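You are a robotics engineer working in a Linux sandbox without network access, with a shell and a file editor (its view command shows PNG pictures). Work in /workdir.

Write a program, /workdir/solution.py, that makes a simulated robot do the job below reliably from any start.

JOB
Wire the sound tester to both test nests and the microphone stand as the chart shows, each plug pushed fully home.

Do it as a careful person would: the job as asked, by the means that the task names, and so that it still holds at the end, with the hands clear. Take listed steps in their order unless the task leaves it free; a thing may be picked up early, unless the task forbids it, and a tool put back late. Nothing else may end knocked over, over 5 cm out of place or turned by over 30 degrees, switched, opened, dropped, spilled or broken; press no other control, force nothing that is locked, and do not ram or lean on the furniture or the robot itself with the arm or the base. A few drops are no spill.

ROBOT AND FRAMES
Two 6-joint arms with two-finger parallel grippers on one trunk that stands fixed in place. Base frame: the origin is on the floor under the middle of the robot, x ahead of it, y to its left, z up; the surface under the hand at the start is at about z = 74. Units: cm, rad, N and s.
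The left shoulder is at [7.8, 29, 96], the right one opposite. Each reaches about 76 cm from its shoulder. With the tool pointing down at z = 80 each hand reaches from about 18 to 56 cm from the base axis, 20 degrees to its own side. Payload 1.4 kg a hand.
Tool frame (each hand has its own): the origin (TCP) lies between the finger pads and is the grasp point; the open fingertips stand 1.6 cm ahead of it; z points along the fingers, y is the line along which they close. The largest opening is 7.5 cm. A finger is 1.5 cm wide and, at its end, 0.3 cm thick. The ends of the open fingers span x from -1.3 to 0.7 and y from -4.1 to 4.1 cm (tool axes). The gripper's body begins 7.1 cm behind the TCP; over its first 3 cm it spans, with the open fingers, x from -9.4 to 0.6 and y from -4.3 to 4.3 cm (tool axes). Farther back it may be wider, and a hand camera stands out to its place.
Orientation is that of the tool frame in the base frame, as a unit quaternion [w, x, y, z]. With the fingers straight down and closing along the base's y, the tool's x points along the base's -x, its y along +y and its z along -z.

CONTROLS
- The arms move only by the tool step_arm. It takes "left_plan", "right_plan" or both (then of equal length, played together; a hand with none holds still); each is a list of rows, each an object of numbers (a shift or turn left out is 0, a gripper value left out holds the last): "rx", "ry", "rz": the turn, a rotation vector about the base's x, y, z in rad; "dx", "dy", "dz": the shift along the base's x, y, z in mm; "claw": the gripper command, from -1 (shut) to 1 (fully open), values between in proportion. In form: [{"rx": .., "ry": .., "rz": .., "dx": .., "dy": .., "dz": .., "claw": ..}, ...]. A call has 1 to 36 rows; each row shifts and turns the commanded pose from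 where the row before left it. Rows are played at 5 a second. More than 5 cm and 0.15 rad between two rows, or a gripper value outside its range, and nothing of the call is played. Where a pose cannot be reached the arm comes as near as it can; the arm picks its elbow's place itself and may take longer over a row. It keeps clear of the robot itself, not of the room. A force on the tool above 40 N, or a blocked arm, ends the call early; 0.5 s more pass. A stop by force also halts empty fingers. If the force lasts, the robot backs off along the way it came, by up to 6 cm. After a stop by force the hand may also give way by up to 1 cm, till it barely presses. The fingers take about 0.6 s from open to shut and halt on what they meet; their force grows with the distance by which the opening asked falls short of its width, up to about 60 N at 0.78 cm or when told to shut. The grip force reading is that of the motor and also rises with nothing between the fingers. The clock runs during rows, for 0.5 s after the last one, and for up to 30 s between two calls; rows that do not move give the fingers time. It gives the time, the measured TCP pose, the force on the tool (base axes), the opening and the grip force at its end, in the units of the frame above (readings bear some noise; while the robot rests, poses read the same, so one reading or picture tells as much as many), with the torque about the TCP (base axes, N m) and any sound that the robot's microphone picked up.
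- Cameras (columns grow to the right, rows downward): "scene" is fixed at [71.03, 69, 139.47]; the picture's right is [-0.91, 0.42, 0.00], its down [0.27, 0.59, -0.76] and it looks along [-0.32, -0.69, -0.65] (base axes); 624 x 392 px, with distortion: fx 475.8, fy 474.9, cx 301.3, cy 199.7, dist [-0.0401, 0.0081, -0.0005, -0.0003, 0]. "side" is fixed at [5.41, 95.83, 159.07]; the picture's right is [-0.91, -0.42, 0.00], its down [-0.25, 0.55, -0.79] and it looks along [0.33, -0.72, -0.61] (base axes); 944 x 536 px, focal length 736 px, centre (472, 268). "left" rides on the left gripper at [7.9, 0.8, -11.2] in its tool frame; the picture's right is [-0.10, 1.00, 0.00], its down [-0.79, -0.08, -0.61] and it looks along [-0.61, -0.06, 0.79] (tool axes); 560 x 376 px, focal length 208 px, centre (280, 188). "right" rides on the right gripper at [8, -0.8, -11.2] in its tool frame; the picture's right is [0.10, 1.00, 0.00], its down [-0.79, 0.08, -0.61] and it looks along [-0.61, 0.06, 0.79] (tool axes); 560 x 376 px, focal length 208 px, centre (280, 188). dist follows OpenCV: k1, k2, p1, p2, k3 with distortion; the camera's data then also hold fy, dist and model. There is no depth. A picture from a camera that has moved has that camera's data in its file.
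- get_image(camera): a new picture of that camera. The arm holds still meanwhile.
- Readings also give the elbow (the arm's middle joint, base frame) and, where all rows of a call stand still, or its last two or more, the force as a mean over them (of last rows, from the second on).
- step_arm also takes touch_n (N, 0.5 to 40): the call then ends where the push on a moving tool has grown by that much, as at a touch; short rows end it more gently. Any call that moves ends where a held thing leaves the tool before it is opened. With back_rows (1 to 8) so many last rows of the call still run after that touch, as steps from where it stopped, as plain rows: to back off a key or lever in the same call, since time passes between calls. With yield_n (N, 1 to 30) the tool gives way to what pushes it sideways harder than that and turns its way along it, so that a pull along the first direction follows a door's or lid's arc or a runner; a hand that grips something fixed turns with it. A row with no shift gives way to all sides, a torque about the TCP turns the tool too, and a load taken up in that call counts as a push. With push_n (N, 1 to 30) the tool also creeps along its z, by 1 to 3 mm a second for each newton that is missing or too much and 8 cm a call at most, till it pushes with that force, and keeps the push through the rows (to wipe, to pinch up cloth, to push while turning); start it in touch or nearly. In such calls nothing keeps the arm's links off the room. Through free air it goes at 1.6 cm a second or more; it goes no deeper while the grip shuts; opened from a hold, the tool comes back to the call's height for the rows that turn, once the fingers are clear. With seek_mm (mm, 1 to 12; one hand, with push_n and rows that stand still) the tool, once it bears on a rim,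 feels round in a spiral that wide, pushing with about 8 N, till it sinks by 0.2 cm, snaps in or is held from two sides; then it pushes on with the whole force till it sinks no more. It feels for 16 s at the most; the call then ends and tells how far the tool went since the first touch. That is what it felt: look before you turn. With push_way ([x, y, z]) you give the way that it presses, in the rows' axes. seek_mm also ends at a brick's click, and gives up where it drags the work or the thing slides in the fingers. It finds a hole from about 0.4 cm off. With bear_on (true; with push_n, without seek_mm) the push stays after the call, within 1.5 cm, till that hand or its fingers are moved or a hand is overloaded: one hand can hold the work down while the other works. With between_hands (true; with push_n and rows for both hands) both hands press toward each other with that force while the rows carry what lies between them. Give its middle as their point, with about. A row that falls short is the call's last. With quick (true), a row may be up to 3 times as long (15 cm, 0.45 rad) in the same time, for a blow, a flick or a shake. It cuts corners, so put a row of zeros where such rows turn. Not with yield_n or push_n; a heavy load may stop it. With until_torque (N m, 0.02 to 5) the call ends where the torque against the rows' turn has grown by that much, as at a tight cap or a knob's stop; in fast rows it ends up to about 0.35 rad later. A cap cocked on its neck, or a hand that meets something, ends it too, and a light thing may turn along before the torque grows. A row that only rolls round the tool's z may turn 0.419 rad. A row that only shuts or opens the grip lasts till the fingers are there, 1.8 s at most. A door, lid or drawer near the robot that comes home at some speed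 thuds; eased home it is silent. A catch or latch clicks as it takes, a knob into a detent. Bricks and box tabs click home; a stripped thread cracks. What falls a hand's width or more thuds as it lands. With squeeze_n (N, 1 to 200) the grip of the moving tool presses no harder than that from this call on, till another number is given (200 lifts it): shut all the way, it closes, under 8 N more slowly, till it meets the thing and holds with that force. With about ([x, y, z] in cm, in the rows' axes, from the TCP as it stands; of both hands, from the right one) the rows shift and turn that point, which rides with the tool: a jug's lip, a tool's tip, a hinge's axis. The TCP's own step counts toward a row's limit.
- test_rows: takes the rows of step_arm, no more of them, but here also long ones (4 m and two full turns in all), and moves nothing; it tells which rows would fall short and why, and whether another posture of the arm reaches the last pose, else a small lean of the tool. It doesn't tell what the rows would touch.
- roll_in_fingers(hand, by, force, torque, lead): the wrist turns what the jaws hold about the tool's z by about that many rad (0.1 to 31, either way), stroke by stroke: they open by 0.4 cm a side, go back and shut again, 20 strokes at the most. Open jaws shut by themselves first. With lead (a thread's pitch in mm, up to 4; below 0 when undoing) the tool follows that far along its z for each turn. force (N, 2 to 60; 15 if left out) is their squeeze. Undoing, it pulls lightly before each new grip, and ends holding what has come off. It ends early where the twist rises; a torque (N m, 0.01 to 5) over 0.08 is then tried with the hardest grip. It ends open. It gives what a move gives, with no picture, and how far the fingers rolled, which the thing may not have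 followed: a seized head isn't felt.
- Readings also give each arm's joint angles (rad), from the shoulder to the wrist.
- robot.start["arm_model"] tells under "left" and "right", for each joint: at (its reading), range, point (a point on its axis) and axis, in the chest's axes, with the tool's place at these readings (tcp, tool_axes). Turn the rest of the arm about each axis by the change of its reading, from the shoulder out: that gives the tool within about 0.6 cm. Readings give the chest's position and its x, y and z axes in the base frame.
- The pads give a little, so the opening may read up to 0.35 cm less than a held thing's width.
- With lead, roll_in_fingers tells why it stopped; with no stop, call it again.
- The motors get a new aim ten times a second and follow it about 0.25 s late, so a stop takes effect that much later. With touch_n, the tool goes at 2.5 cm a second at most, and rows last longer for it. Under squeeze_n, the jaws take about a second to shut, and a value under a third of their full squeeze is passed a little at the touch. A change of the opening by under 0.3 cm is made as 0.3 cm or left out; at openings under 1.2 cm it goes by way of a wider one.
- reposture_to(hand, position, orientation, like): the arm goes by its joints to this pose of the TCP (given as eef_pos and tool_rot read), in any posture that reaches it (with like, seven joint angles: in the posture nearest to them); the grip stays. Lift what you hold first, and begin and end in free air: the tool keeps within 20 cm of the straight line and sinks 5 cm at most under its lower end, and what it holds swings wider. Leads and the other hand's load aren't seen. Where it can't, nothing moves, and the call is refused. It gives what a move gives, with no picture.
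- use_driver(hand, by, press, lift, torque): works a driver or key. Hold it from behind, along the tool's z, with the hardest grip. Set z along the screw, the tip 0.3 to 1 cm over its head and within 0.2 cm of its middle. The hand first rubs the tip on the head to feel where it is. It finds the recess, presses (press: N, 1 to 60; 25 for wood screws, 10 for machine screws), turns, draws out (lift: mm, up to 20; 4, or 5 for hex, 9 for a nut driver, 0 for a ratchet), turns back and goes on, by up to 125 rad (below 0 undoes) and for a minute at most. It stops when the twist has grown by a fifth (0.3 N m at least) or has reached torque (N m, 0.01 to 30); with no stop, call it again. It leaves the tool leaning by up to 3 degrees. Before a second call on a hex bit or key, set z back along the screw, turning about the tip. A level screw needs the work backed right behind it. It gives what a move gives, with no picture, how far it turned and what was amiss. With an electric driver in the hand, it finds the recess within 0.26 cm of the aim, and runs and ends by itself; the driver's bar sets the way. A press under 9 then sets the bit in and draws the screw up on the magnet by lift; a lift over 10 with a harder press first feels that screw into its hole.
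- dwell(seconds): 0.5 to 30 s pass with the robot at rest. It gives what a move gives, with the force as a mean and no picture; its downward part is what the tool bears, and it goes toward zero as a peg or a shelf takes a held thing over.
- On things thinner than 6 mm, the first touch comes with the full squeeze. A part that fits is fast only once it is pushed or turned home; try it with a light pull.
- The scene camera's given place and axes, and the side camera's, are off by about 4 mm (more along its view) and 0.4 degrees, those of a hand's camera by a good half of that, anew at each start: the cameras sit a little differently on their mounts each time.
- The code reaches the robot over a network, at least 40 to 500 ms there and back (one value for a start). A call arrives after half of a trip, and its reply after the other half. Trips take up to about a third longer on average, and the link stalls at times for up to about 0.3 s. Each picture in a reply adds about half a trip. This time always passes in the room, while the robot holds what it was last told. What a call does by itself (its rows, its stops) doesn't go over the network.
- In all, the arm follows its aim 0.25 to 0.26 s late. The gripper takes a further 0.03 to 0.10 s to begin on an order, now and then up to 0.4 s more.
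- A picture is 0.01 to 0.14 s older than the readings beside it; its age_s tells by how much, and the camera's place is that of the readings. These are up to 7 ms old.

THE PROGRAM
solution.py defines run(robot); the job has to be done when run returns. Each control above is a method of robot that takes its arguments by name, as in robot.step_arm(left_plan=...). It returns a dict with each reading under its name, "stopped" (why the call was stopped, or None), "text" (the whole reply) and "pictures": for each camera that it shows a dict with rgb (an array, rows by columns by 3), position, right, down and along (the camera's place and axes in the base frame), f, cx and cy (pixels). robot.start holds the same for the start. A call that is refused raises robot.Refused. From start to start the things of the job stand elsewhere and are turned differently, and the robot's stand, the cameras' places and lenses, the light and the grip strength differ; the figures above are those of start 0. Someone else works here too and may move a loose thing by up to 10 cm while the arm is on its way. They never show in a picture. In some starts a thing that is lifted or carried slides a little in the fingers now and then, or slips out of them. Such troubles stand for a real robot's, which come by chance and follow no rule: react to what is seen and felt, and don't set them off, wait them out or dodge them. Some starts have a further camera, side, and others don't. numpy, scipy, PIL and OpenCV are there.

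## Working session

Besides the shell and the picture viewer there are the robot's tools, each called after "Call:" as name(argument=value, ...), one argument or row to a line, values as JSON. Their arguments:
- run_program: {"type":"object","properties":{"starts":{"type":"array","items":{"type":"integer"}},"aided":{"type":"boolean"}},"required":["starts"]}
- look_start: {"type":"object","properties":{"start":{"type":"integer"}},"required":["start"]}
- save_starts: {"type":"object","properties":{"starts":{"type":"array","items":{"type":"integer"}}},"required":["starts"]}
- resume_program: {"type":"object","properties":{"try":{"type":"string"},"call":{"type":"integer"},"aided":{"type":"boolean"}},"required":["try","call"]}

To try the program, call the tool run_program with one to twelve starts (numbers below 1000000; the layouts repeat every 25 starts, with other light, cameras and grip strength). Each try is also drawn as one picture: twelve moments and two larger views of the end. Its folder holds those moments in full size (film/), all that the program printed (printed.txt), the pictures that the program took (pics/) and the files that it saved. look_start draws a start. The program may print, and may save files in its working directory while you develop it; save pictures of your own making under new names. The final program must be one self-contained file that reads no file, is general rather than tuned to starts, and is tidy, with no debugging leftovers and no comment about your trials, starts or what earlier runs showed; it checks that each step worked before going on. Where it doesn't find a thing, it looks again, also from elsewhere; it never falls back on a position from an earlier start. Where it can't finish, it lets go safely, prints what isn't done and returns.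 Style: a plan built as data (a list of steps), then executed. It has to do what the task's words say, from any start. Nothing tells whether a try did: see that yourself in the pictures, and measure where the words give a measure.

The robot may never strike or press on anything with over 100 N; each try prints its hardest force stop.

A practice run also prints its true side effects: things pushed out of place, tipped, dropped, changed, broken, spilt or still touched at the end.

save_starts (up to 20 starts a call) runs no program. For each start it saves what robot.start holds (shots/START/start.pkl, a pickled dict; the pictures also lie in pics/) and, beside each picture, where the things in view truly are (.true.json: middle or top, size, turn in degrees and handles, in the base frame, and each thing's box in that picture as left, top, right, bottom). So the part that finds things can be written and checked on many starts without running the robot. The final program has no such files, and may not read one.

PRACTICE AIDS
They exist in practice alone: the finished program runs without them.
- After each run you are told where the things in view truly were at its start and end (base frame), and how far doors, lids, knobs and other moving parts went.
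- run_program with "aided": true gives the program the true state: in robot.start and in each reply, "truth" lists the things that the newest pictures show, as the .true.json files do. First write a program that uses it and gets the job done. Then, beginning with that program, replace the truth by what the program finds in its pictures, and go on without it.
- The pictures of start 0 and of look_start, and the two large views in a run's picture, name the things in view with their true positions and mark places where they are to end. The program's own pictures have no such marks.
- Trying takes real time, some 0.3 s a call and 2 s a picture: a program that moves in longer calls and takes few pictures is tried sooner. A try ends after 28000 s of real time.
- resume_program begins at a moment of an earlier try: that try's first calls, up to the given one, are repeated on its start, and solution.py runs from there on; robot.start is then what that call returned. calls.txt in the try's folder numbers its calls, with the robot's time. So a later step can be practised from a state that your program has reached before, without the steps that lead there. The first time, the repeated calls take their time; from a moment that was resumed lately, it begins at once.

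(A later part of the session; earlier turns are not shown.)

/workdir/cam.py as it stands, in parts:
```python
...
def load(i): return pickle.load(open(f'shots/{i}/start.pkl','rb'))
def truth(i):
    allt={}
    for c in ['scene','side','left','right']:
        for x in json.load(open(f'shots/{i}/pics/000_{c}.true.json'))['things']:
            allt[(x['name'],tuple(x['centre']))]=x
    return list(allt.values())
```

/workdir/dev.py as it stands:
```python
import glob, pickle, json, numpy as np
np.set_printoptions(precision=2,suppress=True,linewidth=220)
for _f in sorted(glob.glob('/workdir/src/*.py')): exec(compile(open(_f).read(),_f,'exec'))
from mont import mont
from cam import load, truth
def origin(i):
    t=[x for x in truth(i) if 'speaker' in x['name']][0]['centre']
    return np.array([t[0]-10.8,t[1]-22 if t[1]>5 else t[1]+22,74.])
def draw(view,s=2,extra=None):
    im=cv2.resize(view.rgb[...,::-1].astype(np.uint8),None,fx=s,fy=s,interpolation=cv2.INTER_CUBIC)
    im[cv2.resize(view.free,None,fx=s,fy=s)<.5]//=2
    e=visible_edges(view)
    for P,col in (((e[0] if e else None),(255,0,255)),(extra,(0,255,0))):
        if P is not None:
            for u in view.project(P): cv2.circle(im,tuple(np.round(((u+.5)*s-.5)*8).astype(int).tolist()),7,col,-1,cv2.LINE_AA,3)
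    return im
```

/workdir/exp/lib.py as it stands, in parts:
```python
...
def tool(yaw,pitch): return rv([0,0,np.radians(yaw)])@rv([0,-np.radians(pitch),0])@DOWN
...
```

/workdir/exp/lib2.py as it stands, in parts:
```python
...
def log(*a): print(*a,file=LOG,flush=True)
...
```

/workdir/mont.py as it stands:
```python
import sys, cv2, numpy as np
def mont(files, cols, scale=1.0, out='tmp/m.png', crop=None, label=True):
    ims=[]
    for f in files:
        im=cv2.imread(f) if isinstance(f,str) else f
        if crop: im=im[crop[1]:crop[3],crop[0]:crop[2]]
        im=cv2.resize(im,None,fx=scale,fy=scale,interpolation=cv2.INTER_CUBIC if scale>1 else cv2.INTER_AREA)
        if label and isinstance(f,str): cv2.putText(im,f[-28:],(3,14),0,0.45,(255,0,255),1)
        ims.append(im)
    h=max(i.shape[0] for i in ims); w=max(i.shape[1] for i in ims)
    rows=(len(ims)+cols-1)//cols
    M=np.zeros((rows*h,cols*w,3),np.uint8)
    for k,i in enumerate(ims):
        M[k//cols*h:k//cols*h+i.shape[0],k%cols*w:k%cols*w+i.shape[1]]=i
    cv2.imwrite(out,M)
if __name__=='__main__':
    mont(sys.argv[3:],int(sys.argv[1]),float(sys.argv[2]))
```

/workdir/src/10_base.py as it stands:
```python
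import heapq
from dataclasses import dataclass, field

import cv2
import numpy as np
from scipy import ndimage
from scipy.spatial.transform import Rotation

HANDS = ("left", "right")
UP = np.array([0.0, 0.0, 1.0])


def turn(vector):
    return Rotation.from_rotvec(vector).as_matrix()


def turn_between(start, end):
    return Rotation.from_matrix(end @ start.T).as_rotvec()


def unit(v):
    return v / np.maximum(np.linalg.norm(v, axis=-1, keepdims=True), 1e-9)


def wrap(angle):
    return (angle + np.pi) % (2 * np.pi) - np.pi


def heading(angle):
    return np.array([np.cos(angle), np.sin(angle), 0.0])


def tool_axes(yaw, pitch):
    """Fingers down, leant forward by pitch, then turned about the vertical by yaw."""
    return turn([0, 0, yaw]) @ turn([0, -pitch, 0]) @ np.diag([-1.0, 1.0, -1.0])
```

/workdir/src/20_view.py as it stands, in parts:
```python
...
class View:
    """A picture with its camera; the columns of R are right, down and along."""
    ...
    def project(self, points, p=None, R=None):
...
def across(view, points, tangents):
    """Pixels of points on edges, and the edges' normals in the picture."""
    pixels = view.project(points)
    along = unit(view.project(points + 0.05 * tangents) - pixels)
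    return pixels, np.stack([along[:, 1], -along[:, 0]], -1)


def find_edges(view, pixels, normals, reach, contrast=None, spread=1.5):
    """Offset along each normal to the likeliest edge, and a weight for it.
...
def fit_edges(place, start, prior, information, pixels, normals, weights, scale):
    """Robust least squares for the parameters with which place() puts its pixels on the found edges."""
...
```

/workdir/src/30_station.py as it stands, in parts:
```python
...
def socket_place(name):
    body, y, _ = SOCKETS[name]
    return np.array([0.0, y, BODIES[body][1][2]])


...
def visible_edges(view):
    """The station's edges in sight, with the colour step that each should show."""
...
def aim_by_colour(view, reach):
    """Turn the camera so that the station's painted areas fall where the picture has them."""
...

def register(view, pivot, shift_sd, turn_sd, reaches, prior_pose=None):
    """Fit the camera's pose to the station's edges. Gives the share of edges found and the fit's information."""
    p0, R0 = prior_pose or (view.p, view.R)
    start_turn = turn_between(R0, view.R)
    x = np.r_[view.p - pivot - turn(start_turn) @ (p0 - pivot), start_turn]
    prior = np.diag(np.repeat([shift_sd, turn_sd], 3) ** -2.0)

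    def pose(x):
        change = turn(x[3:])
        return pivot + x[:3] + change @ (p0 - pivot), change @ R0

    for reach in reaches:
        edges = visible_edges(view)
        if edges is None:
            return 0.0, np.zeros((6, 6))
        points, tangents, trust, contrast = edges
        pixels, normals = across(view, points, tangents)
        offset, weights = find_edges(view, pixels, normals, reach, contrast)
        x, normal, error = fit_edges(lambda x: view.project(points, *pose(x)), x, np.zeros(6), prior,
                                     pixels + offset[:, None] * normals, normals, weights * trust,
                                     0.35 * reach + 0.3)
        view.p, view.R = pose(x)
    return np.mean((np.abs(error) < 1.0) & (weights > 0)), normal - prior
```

View /workdir/tmp/m.png

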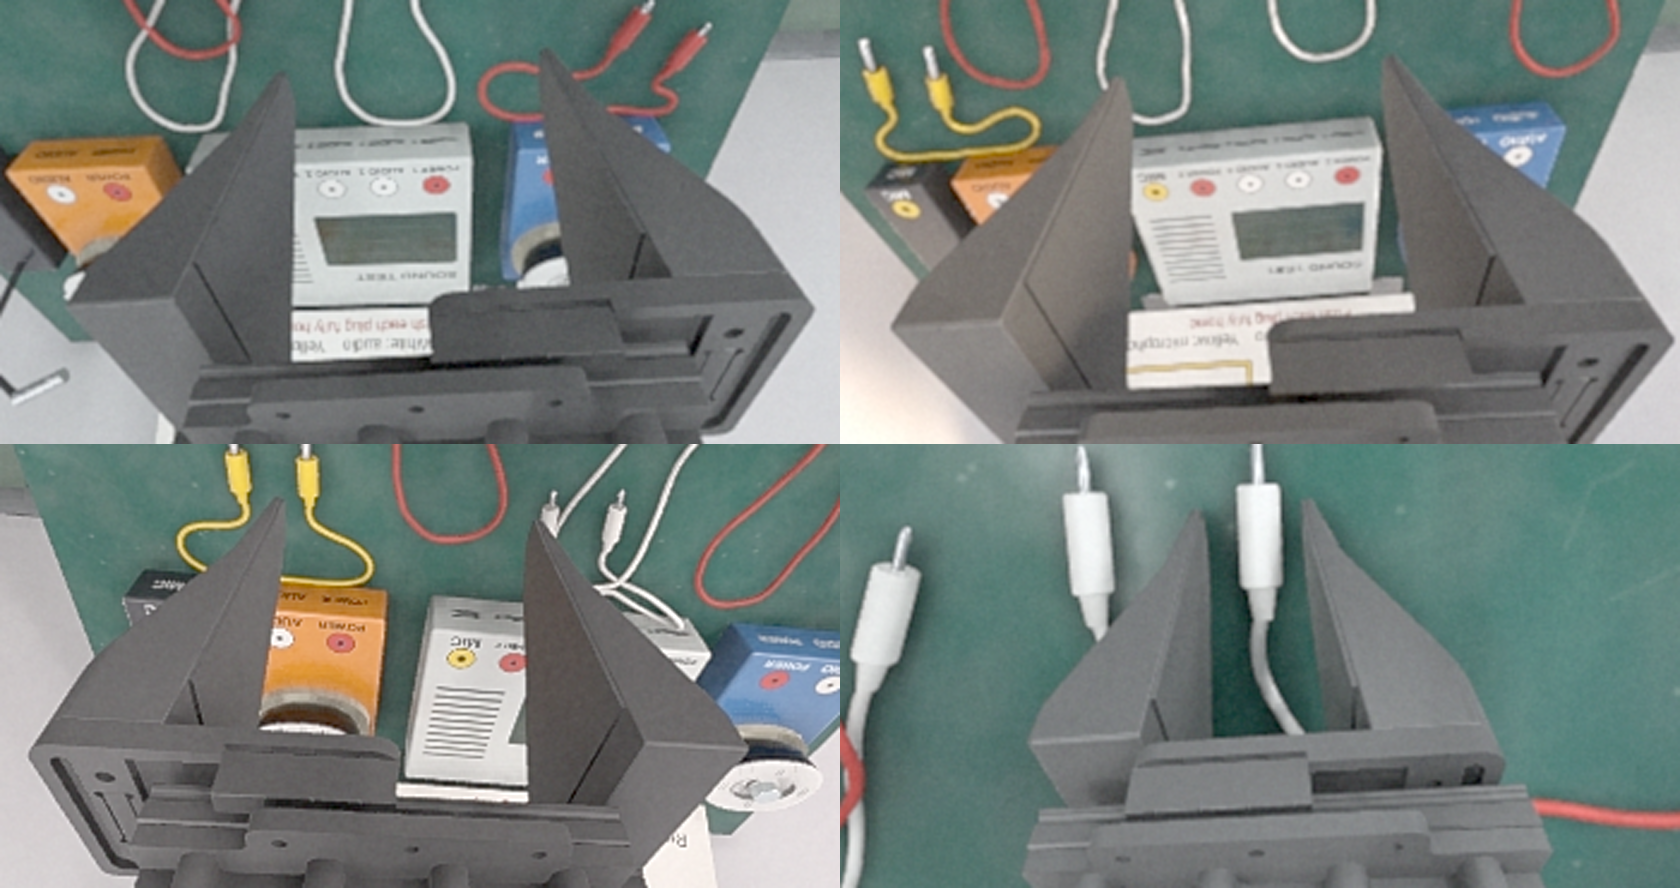

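```bash
cd /workdir && python3 - <<'E'
import re
s=open('src/10_base.py').read()
s=s.replace("    return Rotation.from_rotvec(vector).as_matrix()","    return cv2.Rodrigues(np.asarray(vector, float))[0]")
open('src/10_base.py','w').write(s)
s=open('src/30_station.py').read()
s=s[:s.index('def register(')]+'''def register(view, pivot, covariance, reaches, by_colour=False):
    """Fit the camera's pose to the station's edges.

    Gives the share of edges found, the change (a shift, and a turn about pivot) and its covariance."""
    p0, R0 = view.p, view.R
    if by_colour:
        aim_by_colour(view, 40)
    first_turn = turn_between(R0, view.R)
    x = np.r_[p0 - pivot - turn(first_turn) @ (p0 - pivot), first_turn]

    def pose(x):
        change = turn(x[3:])
        return pivot + x[:3] + change @ (p0 - pivot), change @ R0

    for reach in reaches:
        edges = visible_edges(view)
        if edges is None:
            return 0.0, x, covariance
        points, tangents, trust, contrast = edges
        pixels, normals = across(view, points, tangents)
        offset, weights = find_edges(view, pixels, normals, reach, contrast)
        x, normal, error = fit_edges(lambda x: view.project(points, *pose(x)), x, np.zeros(6), np.linalg.inv(covariance),
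                                     pixels + offset[:, None] * normals, normals, weights * trust,
                                     0.35 * reach + 0.3)
        view.p, view.R = pose(x)
    return np.mean((np.abs(error) < 1.0) & (weights > 0)), x, np.linalg.inv(normal)
'''
open('src/30_station.py','w').write(s)
E
cat > src/40_arm.py <<'E'


# ---------------------------------------------------------------- the arms

JOINTS = [0, 1, 3, 4, 5, 6]
FINGER = np.array([(0.7, 0, 1.6), (-1.3, 0, 1.6), (0.7, 0.3, 1.6), (-1.3, 0.3, 1.6), (1.1, 0, -7.1), (1.1, 2.7, -7.1),
                   (1.1, 2.3, -4.6), (-9.4, 0, -6.0), (-9.4, 2.4, -6.0)])
PALM = np.array([(x, y, z) for x in (-9.4, 1.1) for y in (-4.3, 4.3) for z in (-7.1, -13.0)])


def gripper_parts(opening):
    """Corners of the two fingers and of the palm, in the tool's frame."""
    return [(FINGER + [0, opening / 2, 0]) * [1, side, 1] for side in (-1, 1)] + [PALM]


class Arm:
    """One arm's kinematics: as its motors read them, and as they truly are in the station's frame."""

    def __init__(self, name, start):
        model, chest = start["arm_model"][name], np.array(start["chest position"])
        axes = np.array(start["chest axes"])
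        self.name, self.side = name, 1 if name == "left" else -1
        self.zero, self.limits = np.array(model["at"])[JOINTS], np.array(model["range"])[JOINTS]
        self.pivots = chest + np.array(model["point"])[JOINTS] @ axes
        self.axes = unit(np.array(model["axis"])[JOINTS] @ axes)
        self.tool = chest + model["tcp"] @ axes, Rotation.from_matrix((model["tool_axes"] @ axes).T).as_matrix()
        self.take_reading(start)
        camera, (p, R, _) = View(start["pictures"][name]), self.as_read(self.q)
        self.mount = self.given_mount = R.T @ (camera.p - p), R.T @ camera.R
        self.errors = np.zeros(10)  # of the six joints, then the base's place and heading in the station's frame
        self.doubt = np.diag([0.04] * 6 + [0.8, 0.8, 0.8, 0.01]) ** 2
        self.seen_at = self.q

    def take_reading(self, reply):
        w, *xyz = reply[self.name + "_tool_rot"]
        self.q = self.solve(np.array(reply[self.name + "_eef_pos"]), Rotation.from_quat([*xyz, w]).as_matrix(),
                            np.array(reply[self.name + "_joint angles"])[JOINTS], self.as_read)[0]
        self.opening = reply[self.name + "_opening"]

    def as_read(self, q):
        """The tool's place, axes and Jacobian in the base frame."""
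        R, shift, pivots, axes = np.eye(3), np.zeros(3), [], []
        for pivot, axis, angle in zip(self.pivots, self.axes, q - self.zero):
            pivots.append(R @ pivot + shift)
            axes.append(R @ axis)
            R = R @ turn(axis * angle)
            shift = pivots[-1] - R @ pivot
        p = R @ self.tool[0] + shift
        return p, R @ self.tool[1], np.c_[np.cross(axes, p - pivots), axes].T

    def truly(self, q):
        """The tool's place, axes and Jacobian in the station's frame."""
        p, R, J = self.as_read(q + self.errors[:6])
        base = turn(UP * self.errors[9])
        return base @ p + self.errors[6:9], base @ R, np.r_[base @ J[:3], base @ J[3:]]

    def solve(self, p, R, q, model=None):
        """Joint angles for a pose, and by how much they miss it."""
        scale = np.repeat([1.0, 20.0], 3)
        for _ in range(30):
            now_p, now_R, J = (model or self.truly)(q)
            miss = np.r_[p - now_p, turn_between(now_R, R)] * scale
            if np.linalg.norm(miss) < 0.003:
                break
            J = J * scale[:, None]
            step = np.linalg.solve(J.T @ J + 0.3 * np.eye(6), J.T @ miss)
            q = np.clip(q + step * min(1, 0.4 / np.abs(step).max()), *self.limits.T)
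        return q, np.linalg.norm(miss)

    def place_camera(self, view):
        p, R, _ = self.truly(self.q)
        view.p, view.R = p + R @ self.mount[0], R @ self.mount[1]

    def own_view(self, picture):
        """The hand's picture, placed in the station's frame, with the gripper masked out."""
        view = View(picture)
        R = view.R @ self.given_mount[1].T
        self.q = self.solve(view.p - R @ self.given_mount[0], R, self.q, self.as_read)[0]
        for part in gripper_parts(self.opening):
            hull = cv2.convexHull(view.project(part, *self.mount).astype(np.int32))
            cv2.fillConvexPoly(view.free, hull, 0)
        view.free = cv2.erode(view.free, np.ones((7, 7)))
        self.place_camera(view)
        return view

    def learn(self, view):
        """Correct the arm's errors by where its camera sees the station; gives the quality of the fit."""
        drift = 0.001 ** 2 + 0.012 ** 2 * np.linalg.norm(self.q - self.seen_at)
        doubt = self.doubt + np.diag([drift] * 6 + [0] * 4)
        p, _, J = self.truly(self.q)
        H = np.c_[J, np.eye(6)[:, :3], np.r_[np.cross(UP, p - self.errors[6:9]), UP]]
        before = H @ doubt @ H.T
        fits = []
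        for reaches, by_colour in (((3, 2, 2), False), ((8, 5, 3, 2, 2), False), ((8, 5, 3, 2, 2), True)):
            self.place_camera(view)
            fits.append(register(view, p, before, reaches, by_colour))
            if len(fits) > 1 and max(fit[0] for fit in fits) > 0.7:
                break
        quality, change, after = max(fits, key=lambda fit: fit[0])
        self.last_change = change
        if quality > 0.58:
            gain = doubt @ H.T @ np.linalg.inv(before)
            self.errors = self.errors + gain @ change
            self.doubt, self.seen_at = doubt - gain @ (before - after) @ gain.T, self.q
        self.place_camera(view)
        return quality
E
cat > a7.py <<'E'
from dev import *
import sys,time
for st in (0,1,2):
    L=pickle.load(open(f'runs/008_start{st}/log.pkl','rb')); S=load(st); o=origin(st)
    for h in HANDS:
        a=Arm(h,S); a.errors[6:9]=-o+[.3,-.3,.2]
        t0=time.time()
        v=a.own_view(S['pictures'][h]); ql=a.learn(v); out=[(ql,a.last_change)]; ims=[draw(v,1)]
        for tag,r,c in L:
            if tag=='pic' and h in r['pictures']:
                a.take_reading(r); v=a.own_view(r['pictures'][h]); ql=a.learn(v); out.append((ql,a.last_change)); ims.append(draw(v,1))
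        print(st,h,'t %.1f'%(time.time()-t0),a.errors[:6]*1000,a.errors[6:9]+o,a.errors[9])
        print('  q  ',' '.join('%4.2f'%q for q,c in out))
        print('  dp ',' '.join('%4.1f'%(10*np.linalg.norm(c[:3])) for q,c in out))
        print('  dw ',' '.join('%4.1f'%np.degrees(np.linalg.norm(c[3:])) for q,c in out))
        if (st,h)==(2,'right'): mont(ims[:9],3,1)
E
python3 a7.py
```

```text
0 left t 4.3 [  5.96 -16.84  19.7  -44.8    0.83  44.53] [-0.9  -0.13  0.15] 0.004932347091096364
  q   0.76 0.83 0.81 0.89 0.85 0.86 0.89 0.91 0.90 0.88 0.84 0.83 0.82 0.84 0.83 0.81 0.85 0.86 0.85 0.87 0.87 0.78 0.82 0.83 0.76
  dp   8.6 11.4  1.8  1.9  2.1  0.1  1.6  1.7  0.1  2.1  2.5  0.6  2.4  2.2  1.0  2.0  2.2  1.5  0.5  1.1  0.3  1.1  0.5  0.5  1.7
  dw   2.8  1.4  0.4  0.3  0.3  0.1  0.3  0.5  0.1  0.3  0.3  0.2  0.5  0.3  0.3  0.3  0.3  0.2  0.2  0.2  0.2  0.1  0.0  0.3  0.4
0 right t 4.4 [ -3.52 -12.36  11.64  31.6   -1.99 -16.3 ] [ 0.93 -0.16 -0.05] 0.002871478570531075
  q   0.94 0.84 0.84 0.82 0.82 0.80 0.83 0.84 0.81 0.86 0.79 0.78 0.83 0.79 0.80 0.81 0.78 0.77 0.75 0.80 0.83 0.80 0.82 0.82 0.80
  dp   6.3  2.3  0.1  2.3  2.2  0.8  1.9  3.9  1.9  1.9  0.8  0.6  1.7  2.5  0.4  1.5  1.8  0.4  1.7  2.8  1.2  2.4  0.5  0.9  2.4
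  dw   1.7  0.7  0.1  0.2  0.7  0.1  0.2  0.8  0.3  0.2  0.1  0.1  0.4  0.4  0.1  0.1  0.5  0.1  0.3  0.2  0.4  0.2  0.2  0.1  0.5
1 left t 4.2 [ 14.46 -33.05  18.33 -49.81  22.77  17.01] [-1.33 -0.08 -0.29] 0.007839828565847393
  q   0.80 0.82 0.84 0.72 0.93 0.88 0.88 0.92 0.92 0.85 0.80 0.85 0.85 0.88 0.86 0.82 0.86 0.90 0.88 0.91 0.89 0.80 0.78 0.81 0.81
  dp   7.5  5.2  0.6  5.2  0.8  1.1  2.5  2.9  0.3  5.0  4.6  0.7  3.2  2.1  0.3  2.8  2.9  0.8  0.2  1.2  0.4  2.2  0.6  0.9  2.1
  dw   2.6  0.7  0.1  0.6  1.0  0.2  0.4  0.2  0.1  0.3  0.7  0.2  0.6  0.4  0.2  0.4  0.2  0.1  0.2  0.3  0.1  0.4  0.1  0.2  0.2
1 right t 4.4 [-12.66 -17.87   6.87  15.03 -38.81 -43.38] [-0.04  0.22 -0.21] -0.0015696019810872567
  q   0.95 0.92 0.92 0.84 0.81 0.80 0.90 0.86 0.83 0.91 0.82 0.81 0.82 0.83 0.82 0.82 0.85 0.85 0.88 0.85 0.86 0.83 0.84 0.85 0.85
  dp   6.9  6.8  1.5  3.9  2.7  0.8  2.2  3.0  1.7  3.1  3.4  1.4  3.1  1.1  0.3  2.0  3.2  0.4  0.6  1.8  1.4  1.5  0.3  0.5  1.3
  dw   2.8  1.1  0.4  0.2  0.3  0.4  0.5  0.3  0.3  0.6  0.4  0.2  0.6  0.3  0.2  0.4  0.4  0.1  0.1  0.3  0.3  0.3  0.1  0.1  0.4
2 left t 3.9 [  5.08 -25.6   10.64  15.19   3.41   5.54] [ 0.28 -0.07 -0.76] -0.0007068491139199947
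  q   0.84 0.90 0.88 0.87 0.87 0.87 0.90 0.88 0.87 0.89 0.84 0.80 0.85 0.84 0.86 0.81 0.87 0.89 0.86 0.87 0.85 0.83 0.84 0.87 0.82
  dp  10.2  2.7  1.5  2.4  1.7  0.5  1.6  2.8  0.4  1.2  0.6  0.2  1.3  1.3  2.4  1.0  1.2  2.1  1.6  2.3  1.5  1.2  0.4  0.3  0.7
  dw   1.1  0.7  0.3  0.2  0.7  0.1  0.2  0.2  0.1  0.7  0.4  0.1  0.1  0.4  0.3  0.4  0.3  0.3  0.3  0.3  0.1  0.2  0.1  0.1  0.6
2 right t 4.5 [ -8.16   1.99  20.42  70.15 -17.28  -7.03] [ 2.09 -0.3  -0.12] 0.007553691354230486
  q   0.82 0.92 0.90 0.81 0.85 0.83 0.90 0.79 0.81 0.88 0.81 0.78 0.85 0.80 0.80 0.82 0.74 0.74 0.75 0.77 0.80 0.79 0.84 0.83 0.76
  dp  15.7  3.7  1.7  4.7  5.5  0.7  3.0  3.4  3.0  2.0  1.7  0.3  1.8  2.3  0.3  1.8  1.9  0.6  2.8  3.8  1.4  2.4  1.2  1.3  2.8
  dw   4.7  1.6  0.4  0.6  0.9  0.1  0.4  0.8  0.4  0.1  0.1  0.1  0.5  0.3  0.1  0.2  0.5  0.1  0.5  0.4  0.4  0.4  0.3  0.1  0.5
```

View /workdir/tmp/m.png

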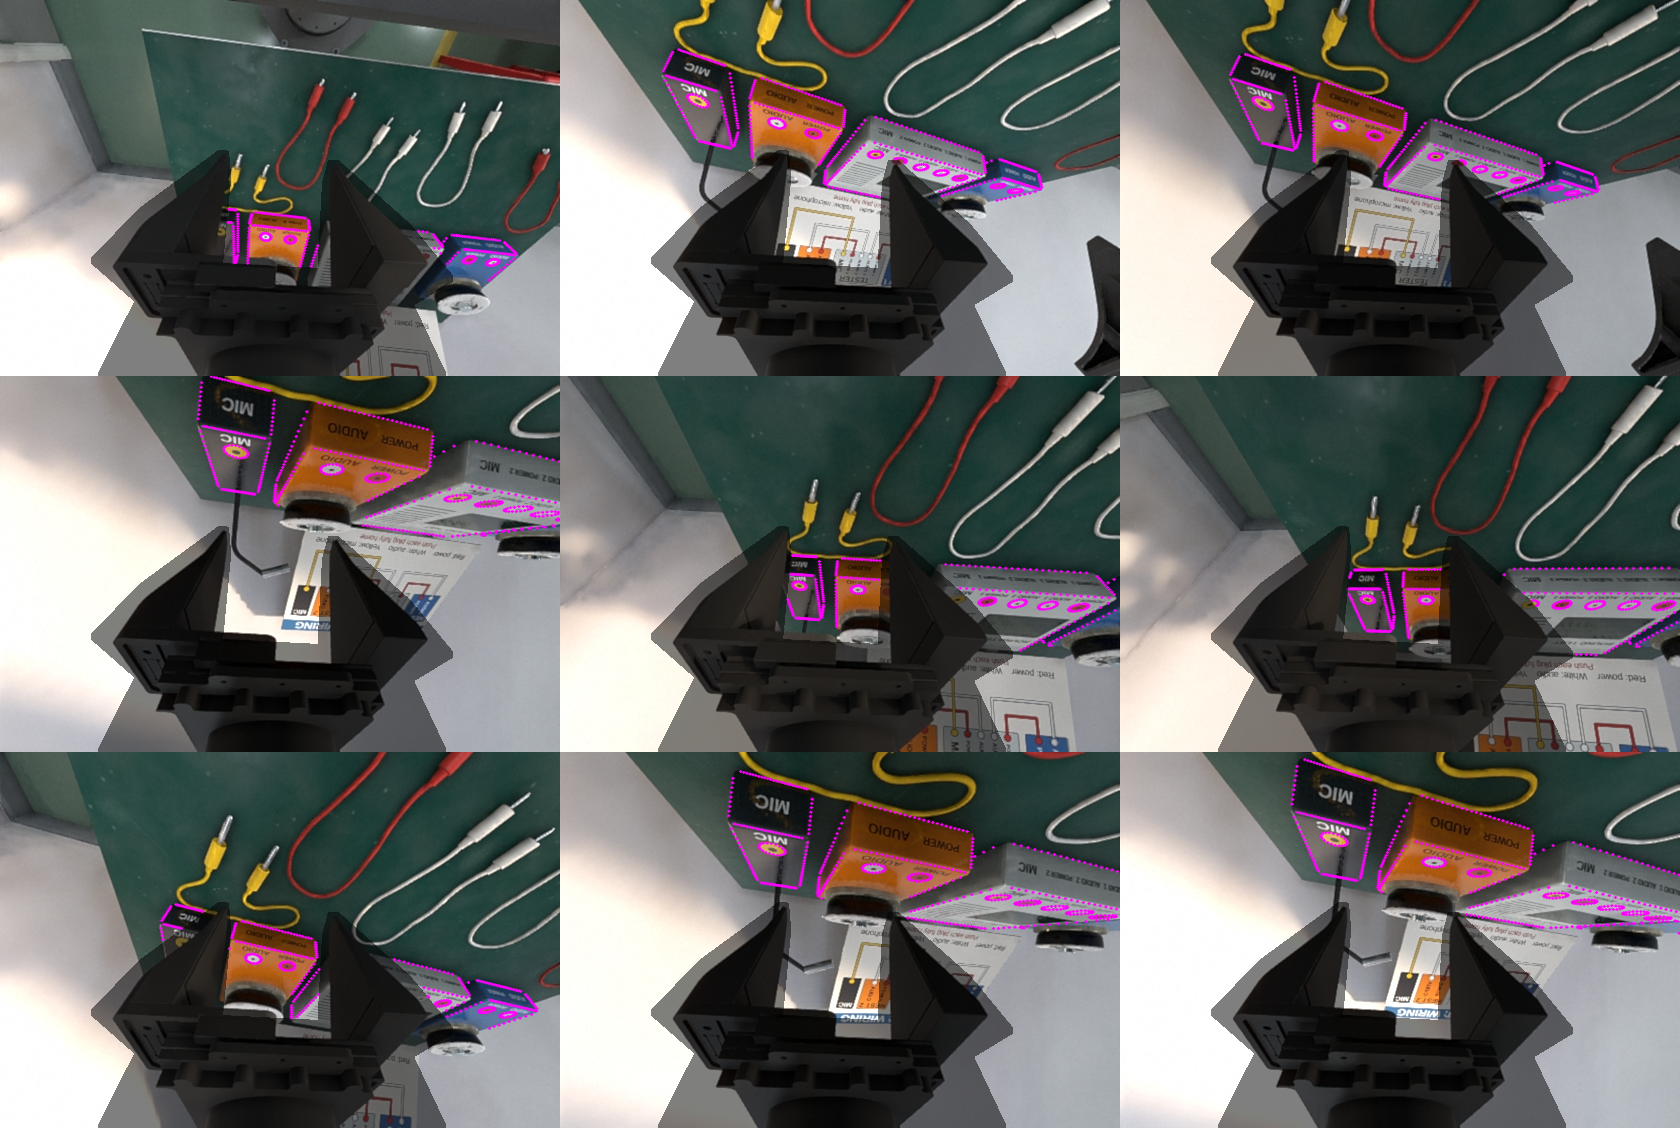

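```bash
cd /workdir && python3 - <<'E'
from dev import *
print([ (x['name'],x['size'],x['centre'][2]) for x in truth(1) if 'plug' in x['name']])
S=load(0); print(S.keys()); print(S['arm_model']['left']['range'])
L=pickle.load(open('runs/007_start0/log.pkl','rb'))
for t,r,c in L:
    if r['stopped']: print(r['stopped']); print(r['text'][:600]); break
E
python3 - <<'E'
import cv2,numpy as np
from mont import mont
a=cv2.imread('/workdir/runs/006_start0/pics/012_left.png'); 
b=cv2.imread('/workdir/runs/008_start2/pics/'+sorted(f for f in __import__('os').listdir('/workdir/runs/008_start2/pics') if f.endswith('right.png'))[1])
c=cv2.imread('/workdir/runs/008_start2/pics/'+sorted(f for f in __import__('os').listdir('/workdir/runs/008_start2/pics') if f.endswith('right.png'))[6])
mont([a[120:230,190:310],a[180:290,440:560],c[50:160,180:300]],3,4.5,out='/workdir/tmp/m.png')
E
```

```text
[('red plug', [1.2, 1.2, 5.0], 74.6), ('red plug', [1.2, 1.2, 5.0], 74.6), ('white plug', [1.2, 1.2, 5.4], 74.6), ('white plug', [1.2, 1.2, 5.4], 74.6), ('white plug', [1.2, 1.2, 5.4], 74.6), ('white plug', [1.2, 1.2, 5.4], 74.6), ('red plug', [1.2, 1.2, 5.0], 74.6), ('red plug', [1.2, 1.2, 5.0], 74.6), ('yellow plug', [1.4, 1.4, 7.0], 74.7), ('yellow plug', [1.4, 1.4, 7.0], 74.7)]
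dict_keys(['stopped', 'text', 'time', 'left_eef_pos', 'left_tool_rot', 'left_force', 'left_ft_torque', 'left_opening', 'left_finger_force', 'left_joint angles', 'left_elbow', 'right_eef_pos', 'right_tool_rot', 'right_force', 'right_ft_torque', 'right_opening', 'right_finger_force', 'right_joint angles', 'right_elbow', 'chest position', 'chest axes', 'pictures', 'arm_model'])
[[-2.58309, 3.01942], [-1.53589, 2.05949], [0.0, 0.0], [0.03491, 3.05433], [-1.53589, 1.53589], [0.03491, 3.10669], [-2.05949, 2.05949]]
stopped in row 2 (left hand): the force on the tool passed its limit at 40 N (the readings are from after the stop); the commanded pose is now the measured one
time: 68.0
left_eef_pos: [52.35, 10.89, 80.01]
left_tool_rot: [0.447, 0.019, 0.894, -0.005]
left_force: [6.8, -2.8, -5.0]
left_ft_torque: [0.37, 0.12, 0.02]
left_opening: 1.07
left_finger_force: 60.2
left_joint angles: [0.485, 0.646, 0.0, 2.007, -0.386, 1.929, 0.274]
left_elbow: [21.79, 21.7, 117.1]
right_eef_pos: [47.68, -9.95, 94.44]
right_tool_rot: [0.217, -0.553, 0.792, 0.142]
right_force: [-0.2, 0.3, 0.1]
right_ft_torque: [-0.01, -0.01, -0.03]
right_opening: 7.51
right_finger_force: 0.0
right_joint angles: [0.379, 0.515, 0.0, 1.339, 0.909, 1.199, -0.768]
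right_elbow: [19.89, -24.41, 119.0
```

View /workdir/tmp/m.png

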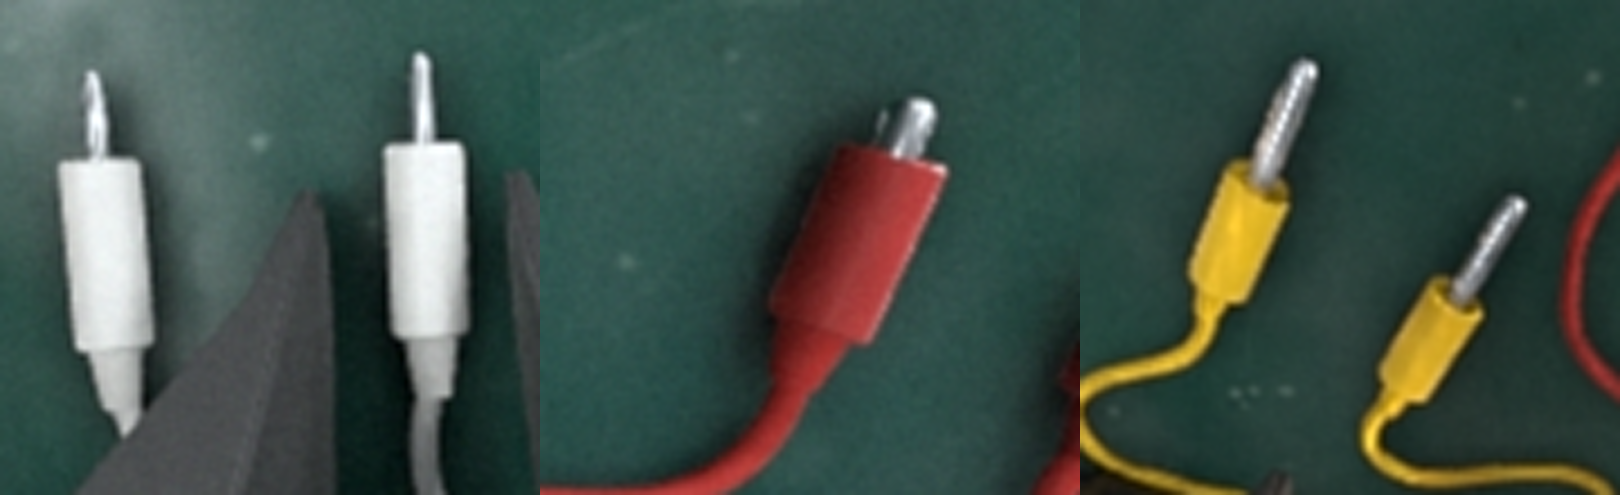

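```bash
cd /workdir && python3 - <<'E'
s=open('src/40_arm.py').read()
s=s.replace("""        self.seen_at = self.q

    def take""","""        self.seen_at = self.q
        self.command = p, R
        self.sag = np.zeros(6)  # what the joints need on top of their aim to carry the arm

    def take""")
s=s.replace("""    def solve(self""","""    @property
    def pose(self):
        return self.truly(self.q)[:2]

    def solve(self""")
open('src/40_arm.py','w').write(s)
E
cat > src/50_motion.py <<'E'


# ---------------------------------------------------------------- motion

STIFFNESS = np.array([80.0, 80, 80, 10, 10, 10]) * 100  # N cm per rad
PLAY = np.array([8.0, 15, 14, 15, 11, 11]) / 1000  # rad by which friction keeps a joint behind its command


class Stopped(Exception):
    """A move ended before its last row."""


def claw(opening):
    return float(np.clip(opening / 3.75 - 1, -1, 1))


def glide(start, end, speed):
    """Poses from start to end, one for each row, easing in and out."""
    shift, spin = end[0] - start[0], turn_between(start[1], end[1])
    count = int(np.ceil(1.3 * max(np.linalg.norm(shift) / speed, np.linalg.norm(spin) / min(0.05 * speed, 0.13), 0.1)))
    shares = [t - 0.3 * np.sin(2 * np.pi * t) / (2 * np.pi) for t in np.arange(1, count + 1) / count]
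    return [(start[0] + s * shift, turn(s * spin) @ start[1]) for s in shares]


class Rig:
    """Moves the arms in the station's frame, making up for their softness and friction."""

    def __init__(self, robot):
        self.robot = robot
        self.arms = [Arm(name, robot.start) for name in HANDS]
        self.reply = robot.start

    def take(self, reply):
        self.reply = reply
        for arm in self.arms:
            arm.take_reading(reply)

    def play(self, arm, angles, opening=None, rest=2):
        """Command these joint angles, one set a row, then rest for some rows."""
        rows = []
        for q in angles:
            p, R, _ = arm.as_read(q)
            shift, spin = p - arm.command[0], turn_between(arm.command[1], R)
            count = int(max(np.linalg.norm(shift) / 4.9, np.linalg.norm(spin) / 0.148)) + 1
            rows += [dict(zip(("dx", "dy", "dz", "rx", "ry", "rz"), (np.r_[10 * shift, spin] / count).tolist()))] * count
            arm.command = p, R
        rows += [{"dx": 0.0}] * rest
        if opening is not None:
            rows[0] = dict(rows[0], claw=claw(opening))
        for first in range(0, len(rows), 36):
            self.take(self.robot.step_arm(**{arm.name + "_plan": rows[first:first + 36]}))
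            if self.reply["stopped"]:
                arm.command = arm.as_read(arm.q)[:2]
                raise Stopped(self.reply["stopped"])

    def lead(self, arm, poses):
        """Commands that take the arm through the poses, the last aim, and which way each joint ends up going."""
        q, anchor, way, angles = arm.q, arm.q, np.zeros(6), []
        for p, R in poses:
            q = arm.solve(p, R, q)[0]
            moved = np.abs(q - anchor) > 0.002
            way, anchor = np.where(moved, np.sign(q - anchor), way), np.where(moved, q, anchor)
            angles.append(q + arm.sag + way * PLAY)
        return angles, q, way

    def move(self, arm, *waypoints, speed=3.5, opening=None, within=None, free=True):
        """Go through the waypoints; with within, correct the last till it is met to so many cm."""
        for _ in range(5):
            stops = (arm.pose,) + waypoints
            poses = [pose for start, end in zip(stops, stops[1:]) for pose in glide(start, end, speed)]
            angles, aim, way = self.lead(arm, poses)
            self.play(arm, angles, opening)
            if free:
                arm.sag = np.clip(arm.sag + 0.7 * (aim - arm.q) * np.abs(way), -0.08, 0.08)
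            miss = np.linalg.norm(arm.pose[0] - waypoints[-1][0])
            if within is None or miss < within:
                break
            waypoints, opening = waypoints[-1:], None
        return miss

    def press(self, arm, poses, forces, point=np.zeros(3)):
        """Go through the poses, one a row, pushing straight down at a point of the tool with these forces."""
        angles = self.lead(arm, poses)[0]
        _, R, J = arm.truly(arm.q)
        give = J.T @ np.r_[-UP, np.cross(R @ point, -UP)] / STIFFNESS
        self.play(arm, [q + force * give for q, force in zip(angles, forces)])

    def look(self, arm):
        view = arm.own_view(self.robot.get_image(camera=arm.name)["pictures"][arm.name])
        view.quality = arm.learn(view)
        return view
E
cat > exp/dbg.py <<'E'


import pickle, time
np.set_printoptions(precision=2,suppress=True,linewidth=200)
LOG=open('out.txt','w')
def log(*a): print(*a,file=LOG,flush=True)
class Spy:
    "records every call"
    def __init__(s,robot): s.r=robot; s.start=robot.start; s.Refused=robot.Refused; s.calls=[]; s.truth=things(robot.start)
    def __getattr__(s,k):
        def f(**kw):
            r=getattr(s.r,k)(**kw); s.calls.append((k,kw,r))
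            if r.get('stopped'): log('STOP',r['stopped'])
            if k=='get_image': s.truth=things(r)
            return r
        return f
def things(r):
    t=r.get('truth',[]); return t['things'] if isinstance(t,dict) else t
def true_origin(start):
    sp=[x for x in things(start) if 'speaker' in x['name']][0]['centre']
    return np.array([sp[0]-10.8,sp[1]-22 if sp[1]>5 else sp[1]+22,74.])
E
cat > exp/e6.py <<'E'
PIN={'red':1.0,'white':1.4,'yellow':3.0}; RAD={'red':.6,'white':.6,'yellow':.7}
def run(robot):
    robot=Spy(robot); o=true_origin(robot.start); rig=Rig(robot); keep=[]
    try: body(robot,o,rig,keep)
    finally: pickle.dump(keep,open('keep.pkl','wb'))
def body(robot,o,rig,keep):
    def plugs(cam='scene'):
        robot.get_image(camera=cam); return [dict(x,c=np.array(x['centre'])-o) for x in robot.truth if 'plug' in x['name']]
    def look(a,tag):
        v=rig.look(a); keep.append((tag,a.name,robot.calls[-1][2]['pictures'][a.name],a.opening,v.p,v.R,a.pose,robot.truth)); log('  look',tag,'q %.2f'%v.quality,a.last_change[:3],np.degrees(a.last_change[3:])); return v
    park=lambda a:(np.array([-o[0]+24,-o[1]+a.side*36,24.]),tool_axes(a.side*.3,0))
    for a in rig.arms:
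        a.errors[6:9]=-o; a.learn(a.own_view(robot.start['pictures'][a.name]))
    for a in rig.arms: rig.move(a,park(a))
    for a in rig.arms:
        y=a.side*14-3
        rig.move(a,(np.array([-14,y,20.]),tool_axes(0,.3))); look(a,'cal')
        rig.move(a,(np.array([-8,y,14.]),tool_axes(0,1.0))); look(a,'cal')
        for op in (7.5,4.5,2.5,0.6):
            rig.play(a,[],op,rest=6); look(a,'fingers')
        rig.move(a,park(a),opening=2.6)
    P=[x for x in [dict(x,c=np.array(x['centre'])-o) for x in things(robot.start) if 'plug' in x['name']] if x['c'][0]<-16.5]
    for colour in ('white','red','yellow'):
        C=[x for x in P if colour in x['name']]
        if not C: continue
        x=max(C,key=lambda x:abs(x['c'][1])-.5*abs(x['yaw']+90)/5); a=rig.arms[0 if x['c'][1]+o[1]>0 else 1]
        sock=min((n for n in SOCKETS if SOCKETS[n][2]==colour and (SOCKETS[n][1]+o[1])*a.side>-5),key=lambda n:abs(SOCKETS[n][1]-x['c'][1]))
        log('=====',colour,a.name,sock,x['c'],x['yaw']+90)
        yaw=np.radians(x['yaw']+90); u=-heading(yaw); R=tool_axes(yaw,np.radians(-32))
        nose=x['c']+u*((PIN[colour]+4)/2-PIN[colour]); g=nose-2.1*u; g[2]=2.05
        if a.solve(g,R,a.q)[1]>.1: log('unreachable'); continue
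        rig.move(a,(g+UP*14,R),(g+UP*5,R)); look(a,'above')
        log('  miss',rig.move(a,(g+UP*.8,R),within=.15)); look(a,'low')
        rig.press(a,[(g+UP*.4,R),(g,R),(g,R)],[0,2,5]); log('  contact',a.pose[0]-g,np.degrees(turn_between(R,a.pose[1])),rig.reply[a.name+'_force'])
        rig.press(a,[a.pose],[1]); rig.play(a,[],0,rest=5); log('  shut',a.pose[0]-g,a.opening); look(a,'shut')
        p,Rg=a.pose; tip=Rg.T@(nose+u*PIN[colour]-p); tip[1]=0; axis=Rg.T@u; log('  tip',tip,axis)
        rig.move(a,(g+UP*8,R),speed=1.5); look(a,'lifted')
        S=socket_place(sock); Ri=tool_axes(0,np.radians(58)); at=lambda d:(S+d-Ri@tip,Ri)
        rig.move(a,at(np.array([-7,0,5.])),at(np.array([0,0,1.5])),speed=2); look(a,'hover')
        log('  miss',rig.move(a,at(UP*.7),within=.1)); look(a,'hover2')
        def truetip():
            t=min(plugs(a.name),key=lambda t:np.linalg.norm(t['c']-S-UP*3)); return t['c']-S-UP*(PIN[colour]+4)/2,t['tilt'],t['yaw']
        est=lambda:a.pose[0]+a.pose[1]@tip-S
        t,tilt,ty=truetip(); off=t-est(); log('  true tip',t,tilt,ty,'est',est(),'off',off)
        for d in [(.4,0),(-.4,0),(0,.3),(.25,0),(-.25,0),(0,-.2),(.12,0),(0,0)]:
            d=np.r_[d,0]-off
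            rig.move(a,at(d+UP*.4),within=.08); e0=est()+off
            rig.press(a,[at(d+UP*.2),at(d),at(d-UP*.1),at(d-UP*.1)],[0,1,3,3],tip); t=truetip()
            log('  peck from',e0,'to',est()+off,'true',t[0],t[1],rig.reply[a.name+'_force'],np.degrees(turn_between(Ri,a.pose[1])))
            if d[0]==-off[0] and d[1]==-off[1]: break
            rig.move(a,(a.pose[0]+UP*(.6-(est()+off)[2]),Ri),speed=.5,free=False)
        look(a,'entered')
        xy=est()*[1,1,0]
        for F in (5,8,12,16,20,25,30):
            z=est()[2]; rig.press(a,[at(xy+UP*(z-.1))]*2,[F-2,F],tip)
            log('  push',F,est()+off,'true',truetip(),rig.reply[a.name+'_force'],np.degrees(turn_between(Ri,a.pose[1])),[l for l in rig.reply['text'].split('\n') if 'sound' in l or 'click' in l])
        look(a,'pushed'); robot.get_image(camera='scene')
        now=a.pose; rig.press(a,[now]*3,[20,10,0],tip); look(a,'relaxed'); log('  relaxed',est()+off,truetip())
        rig.play(a,[],2.2,rest=3); look(a,'open')
        p=a.pose[0]; rig.move(a,(p+[-5,0,2],Ri),speed=1.5); look(a,'back')
        rig.move(a,(p+[-14,0,10],tool_axes(0,.5)),park(a),opening=2.6)
        r=robot.reposture_to(hand=a.name,position=a.as_read(a.q)[0].tolist(),orientation=rig.reply[a.name+'_tool_rot']); log('  reposture',a.as_read(a.q)[0],a.command[0],r[a.name+'_eef_pos'],r['time']-rig.reply['time'],r['text'][:200] if colour=='white' else '')
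        a.command=a.as_read(a.q)[:2]; rig.take(r)
        log('  end',[(t['name'][0],t['c'],t['yaw']+90,t['tilt']) for t in plugs() if colour in t['name']])
E
cat > mk.sh <<'E'
#!/bin/bash
# mk.sh [experiment]  -> solution.py
cd /workdir
if [ -n "$1" ]; then cat src/*.py exp/dbg.py exp/$1.py > solution.py; else cat src/*.py > solution.py; fi
python3 -m py_compile solution.py && wc -l solution.py
E
chmod +x mk.sh; ./mk.sh e6
```

```text
568 solution.py
```

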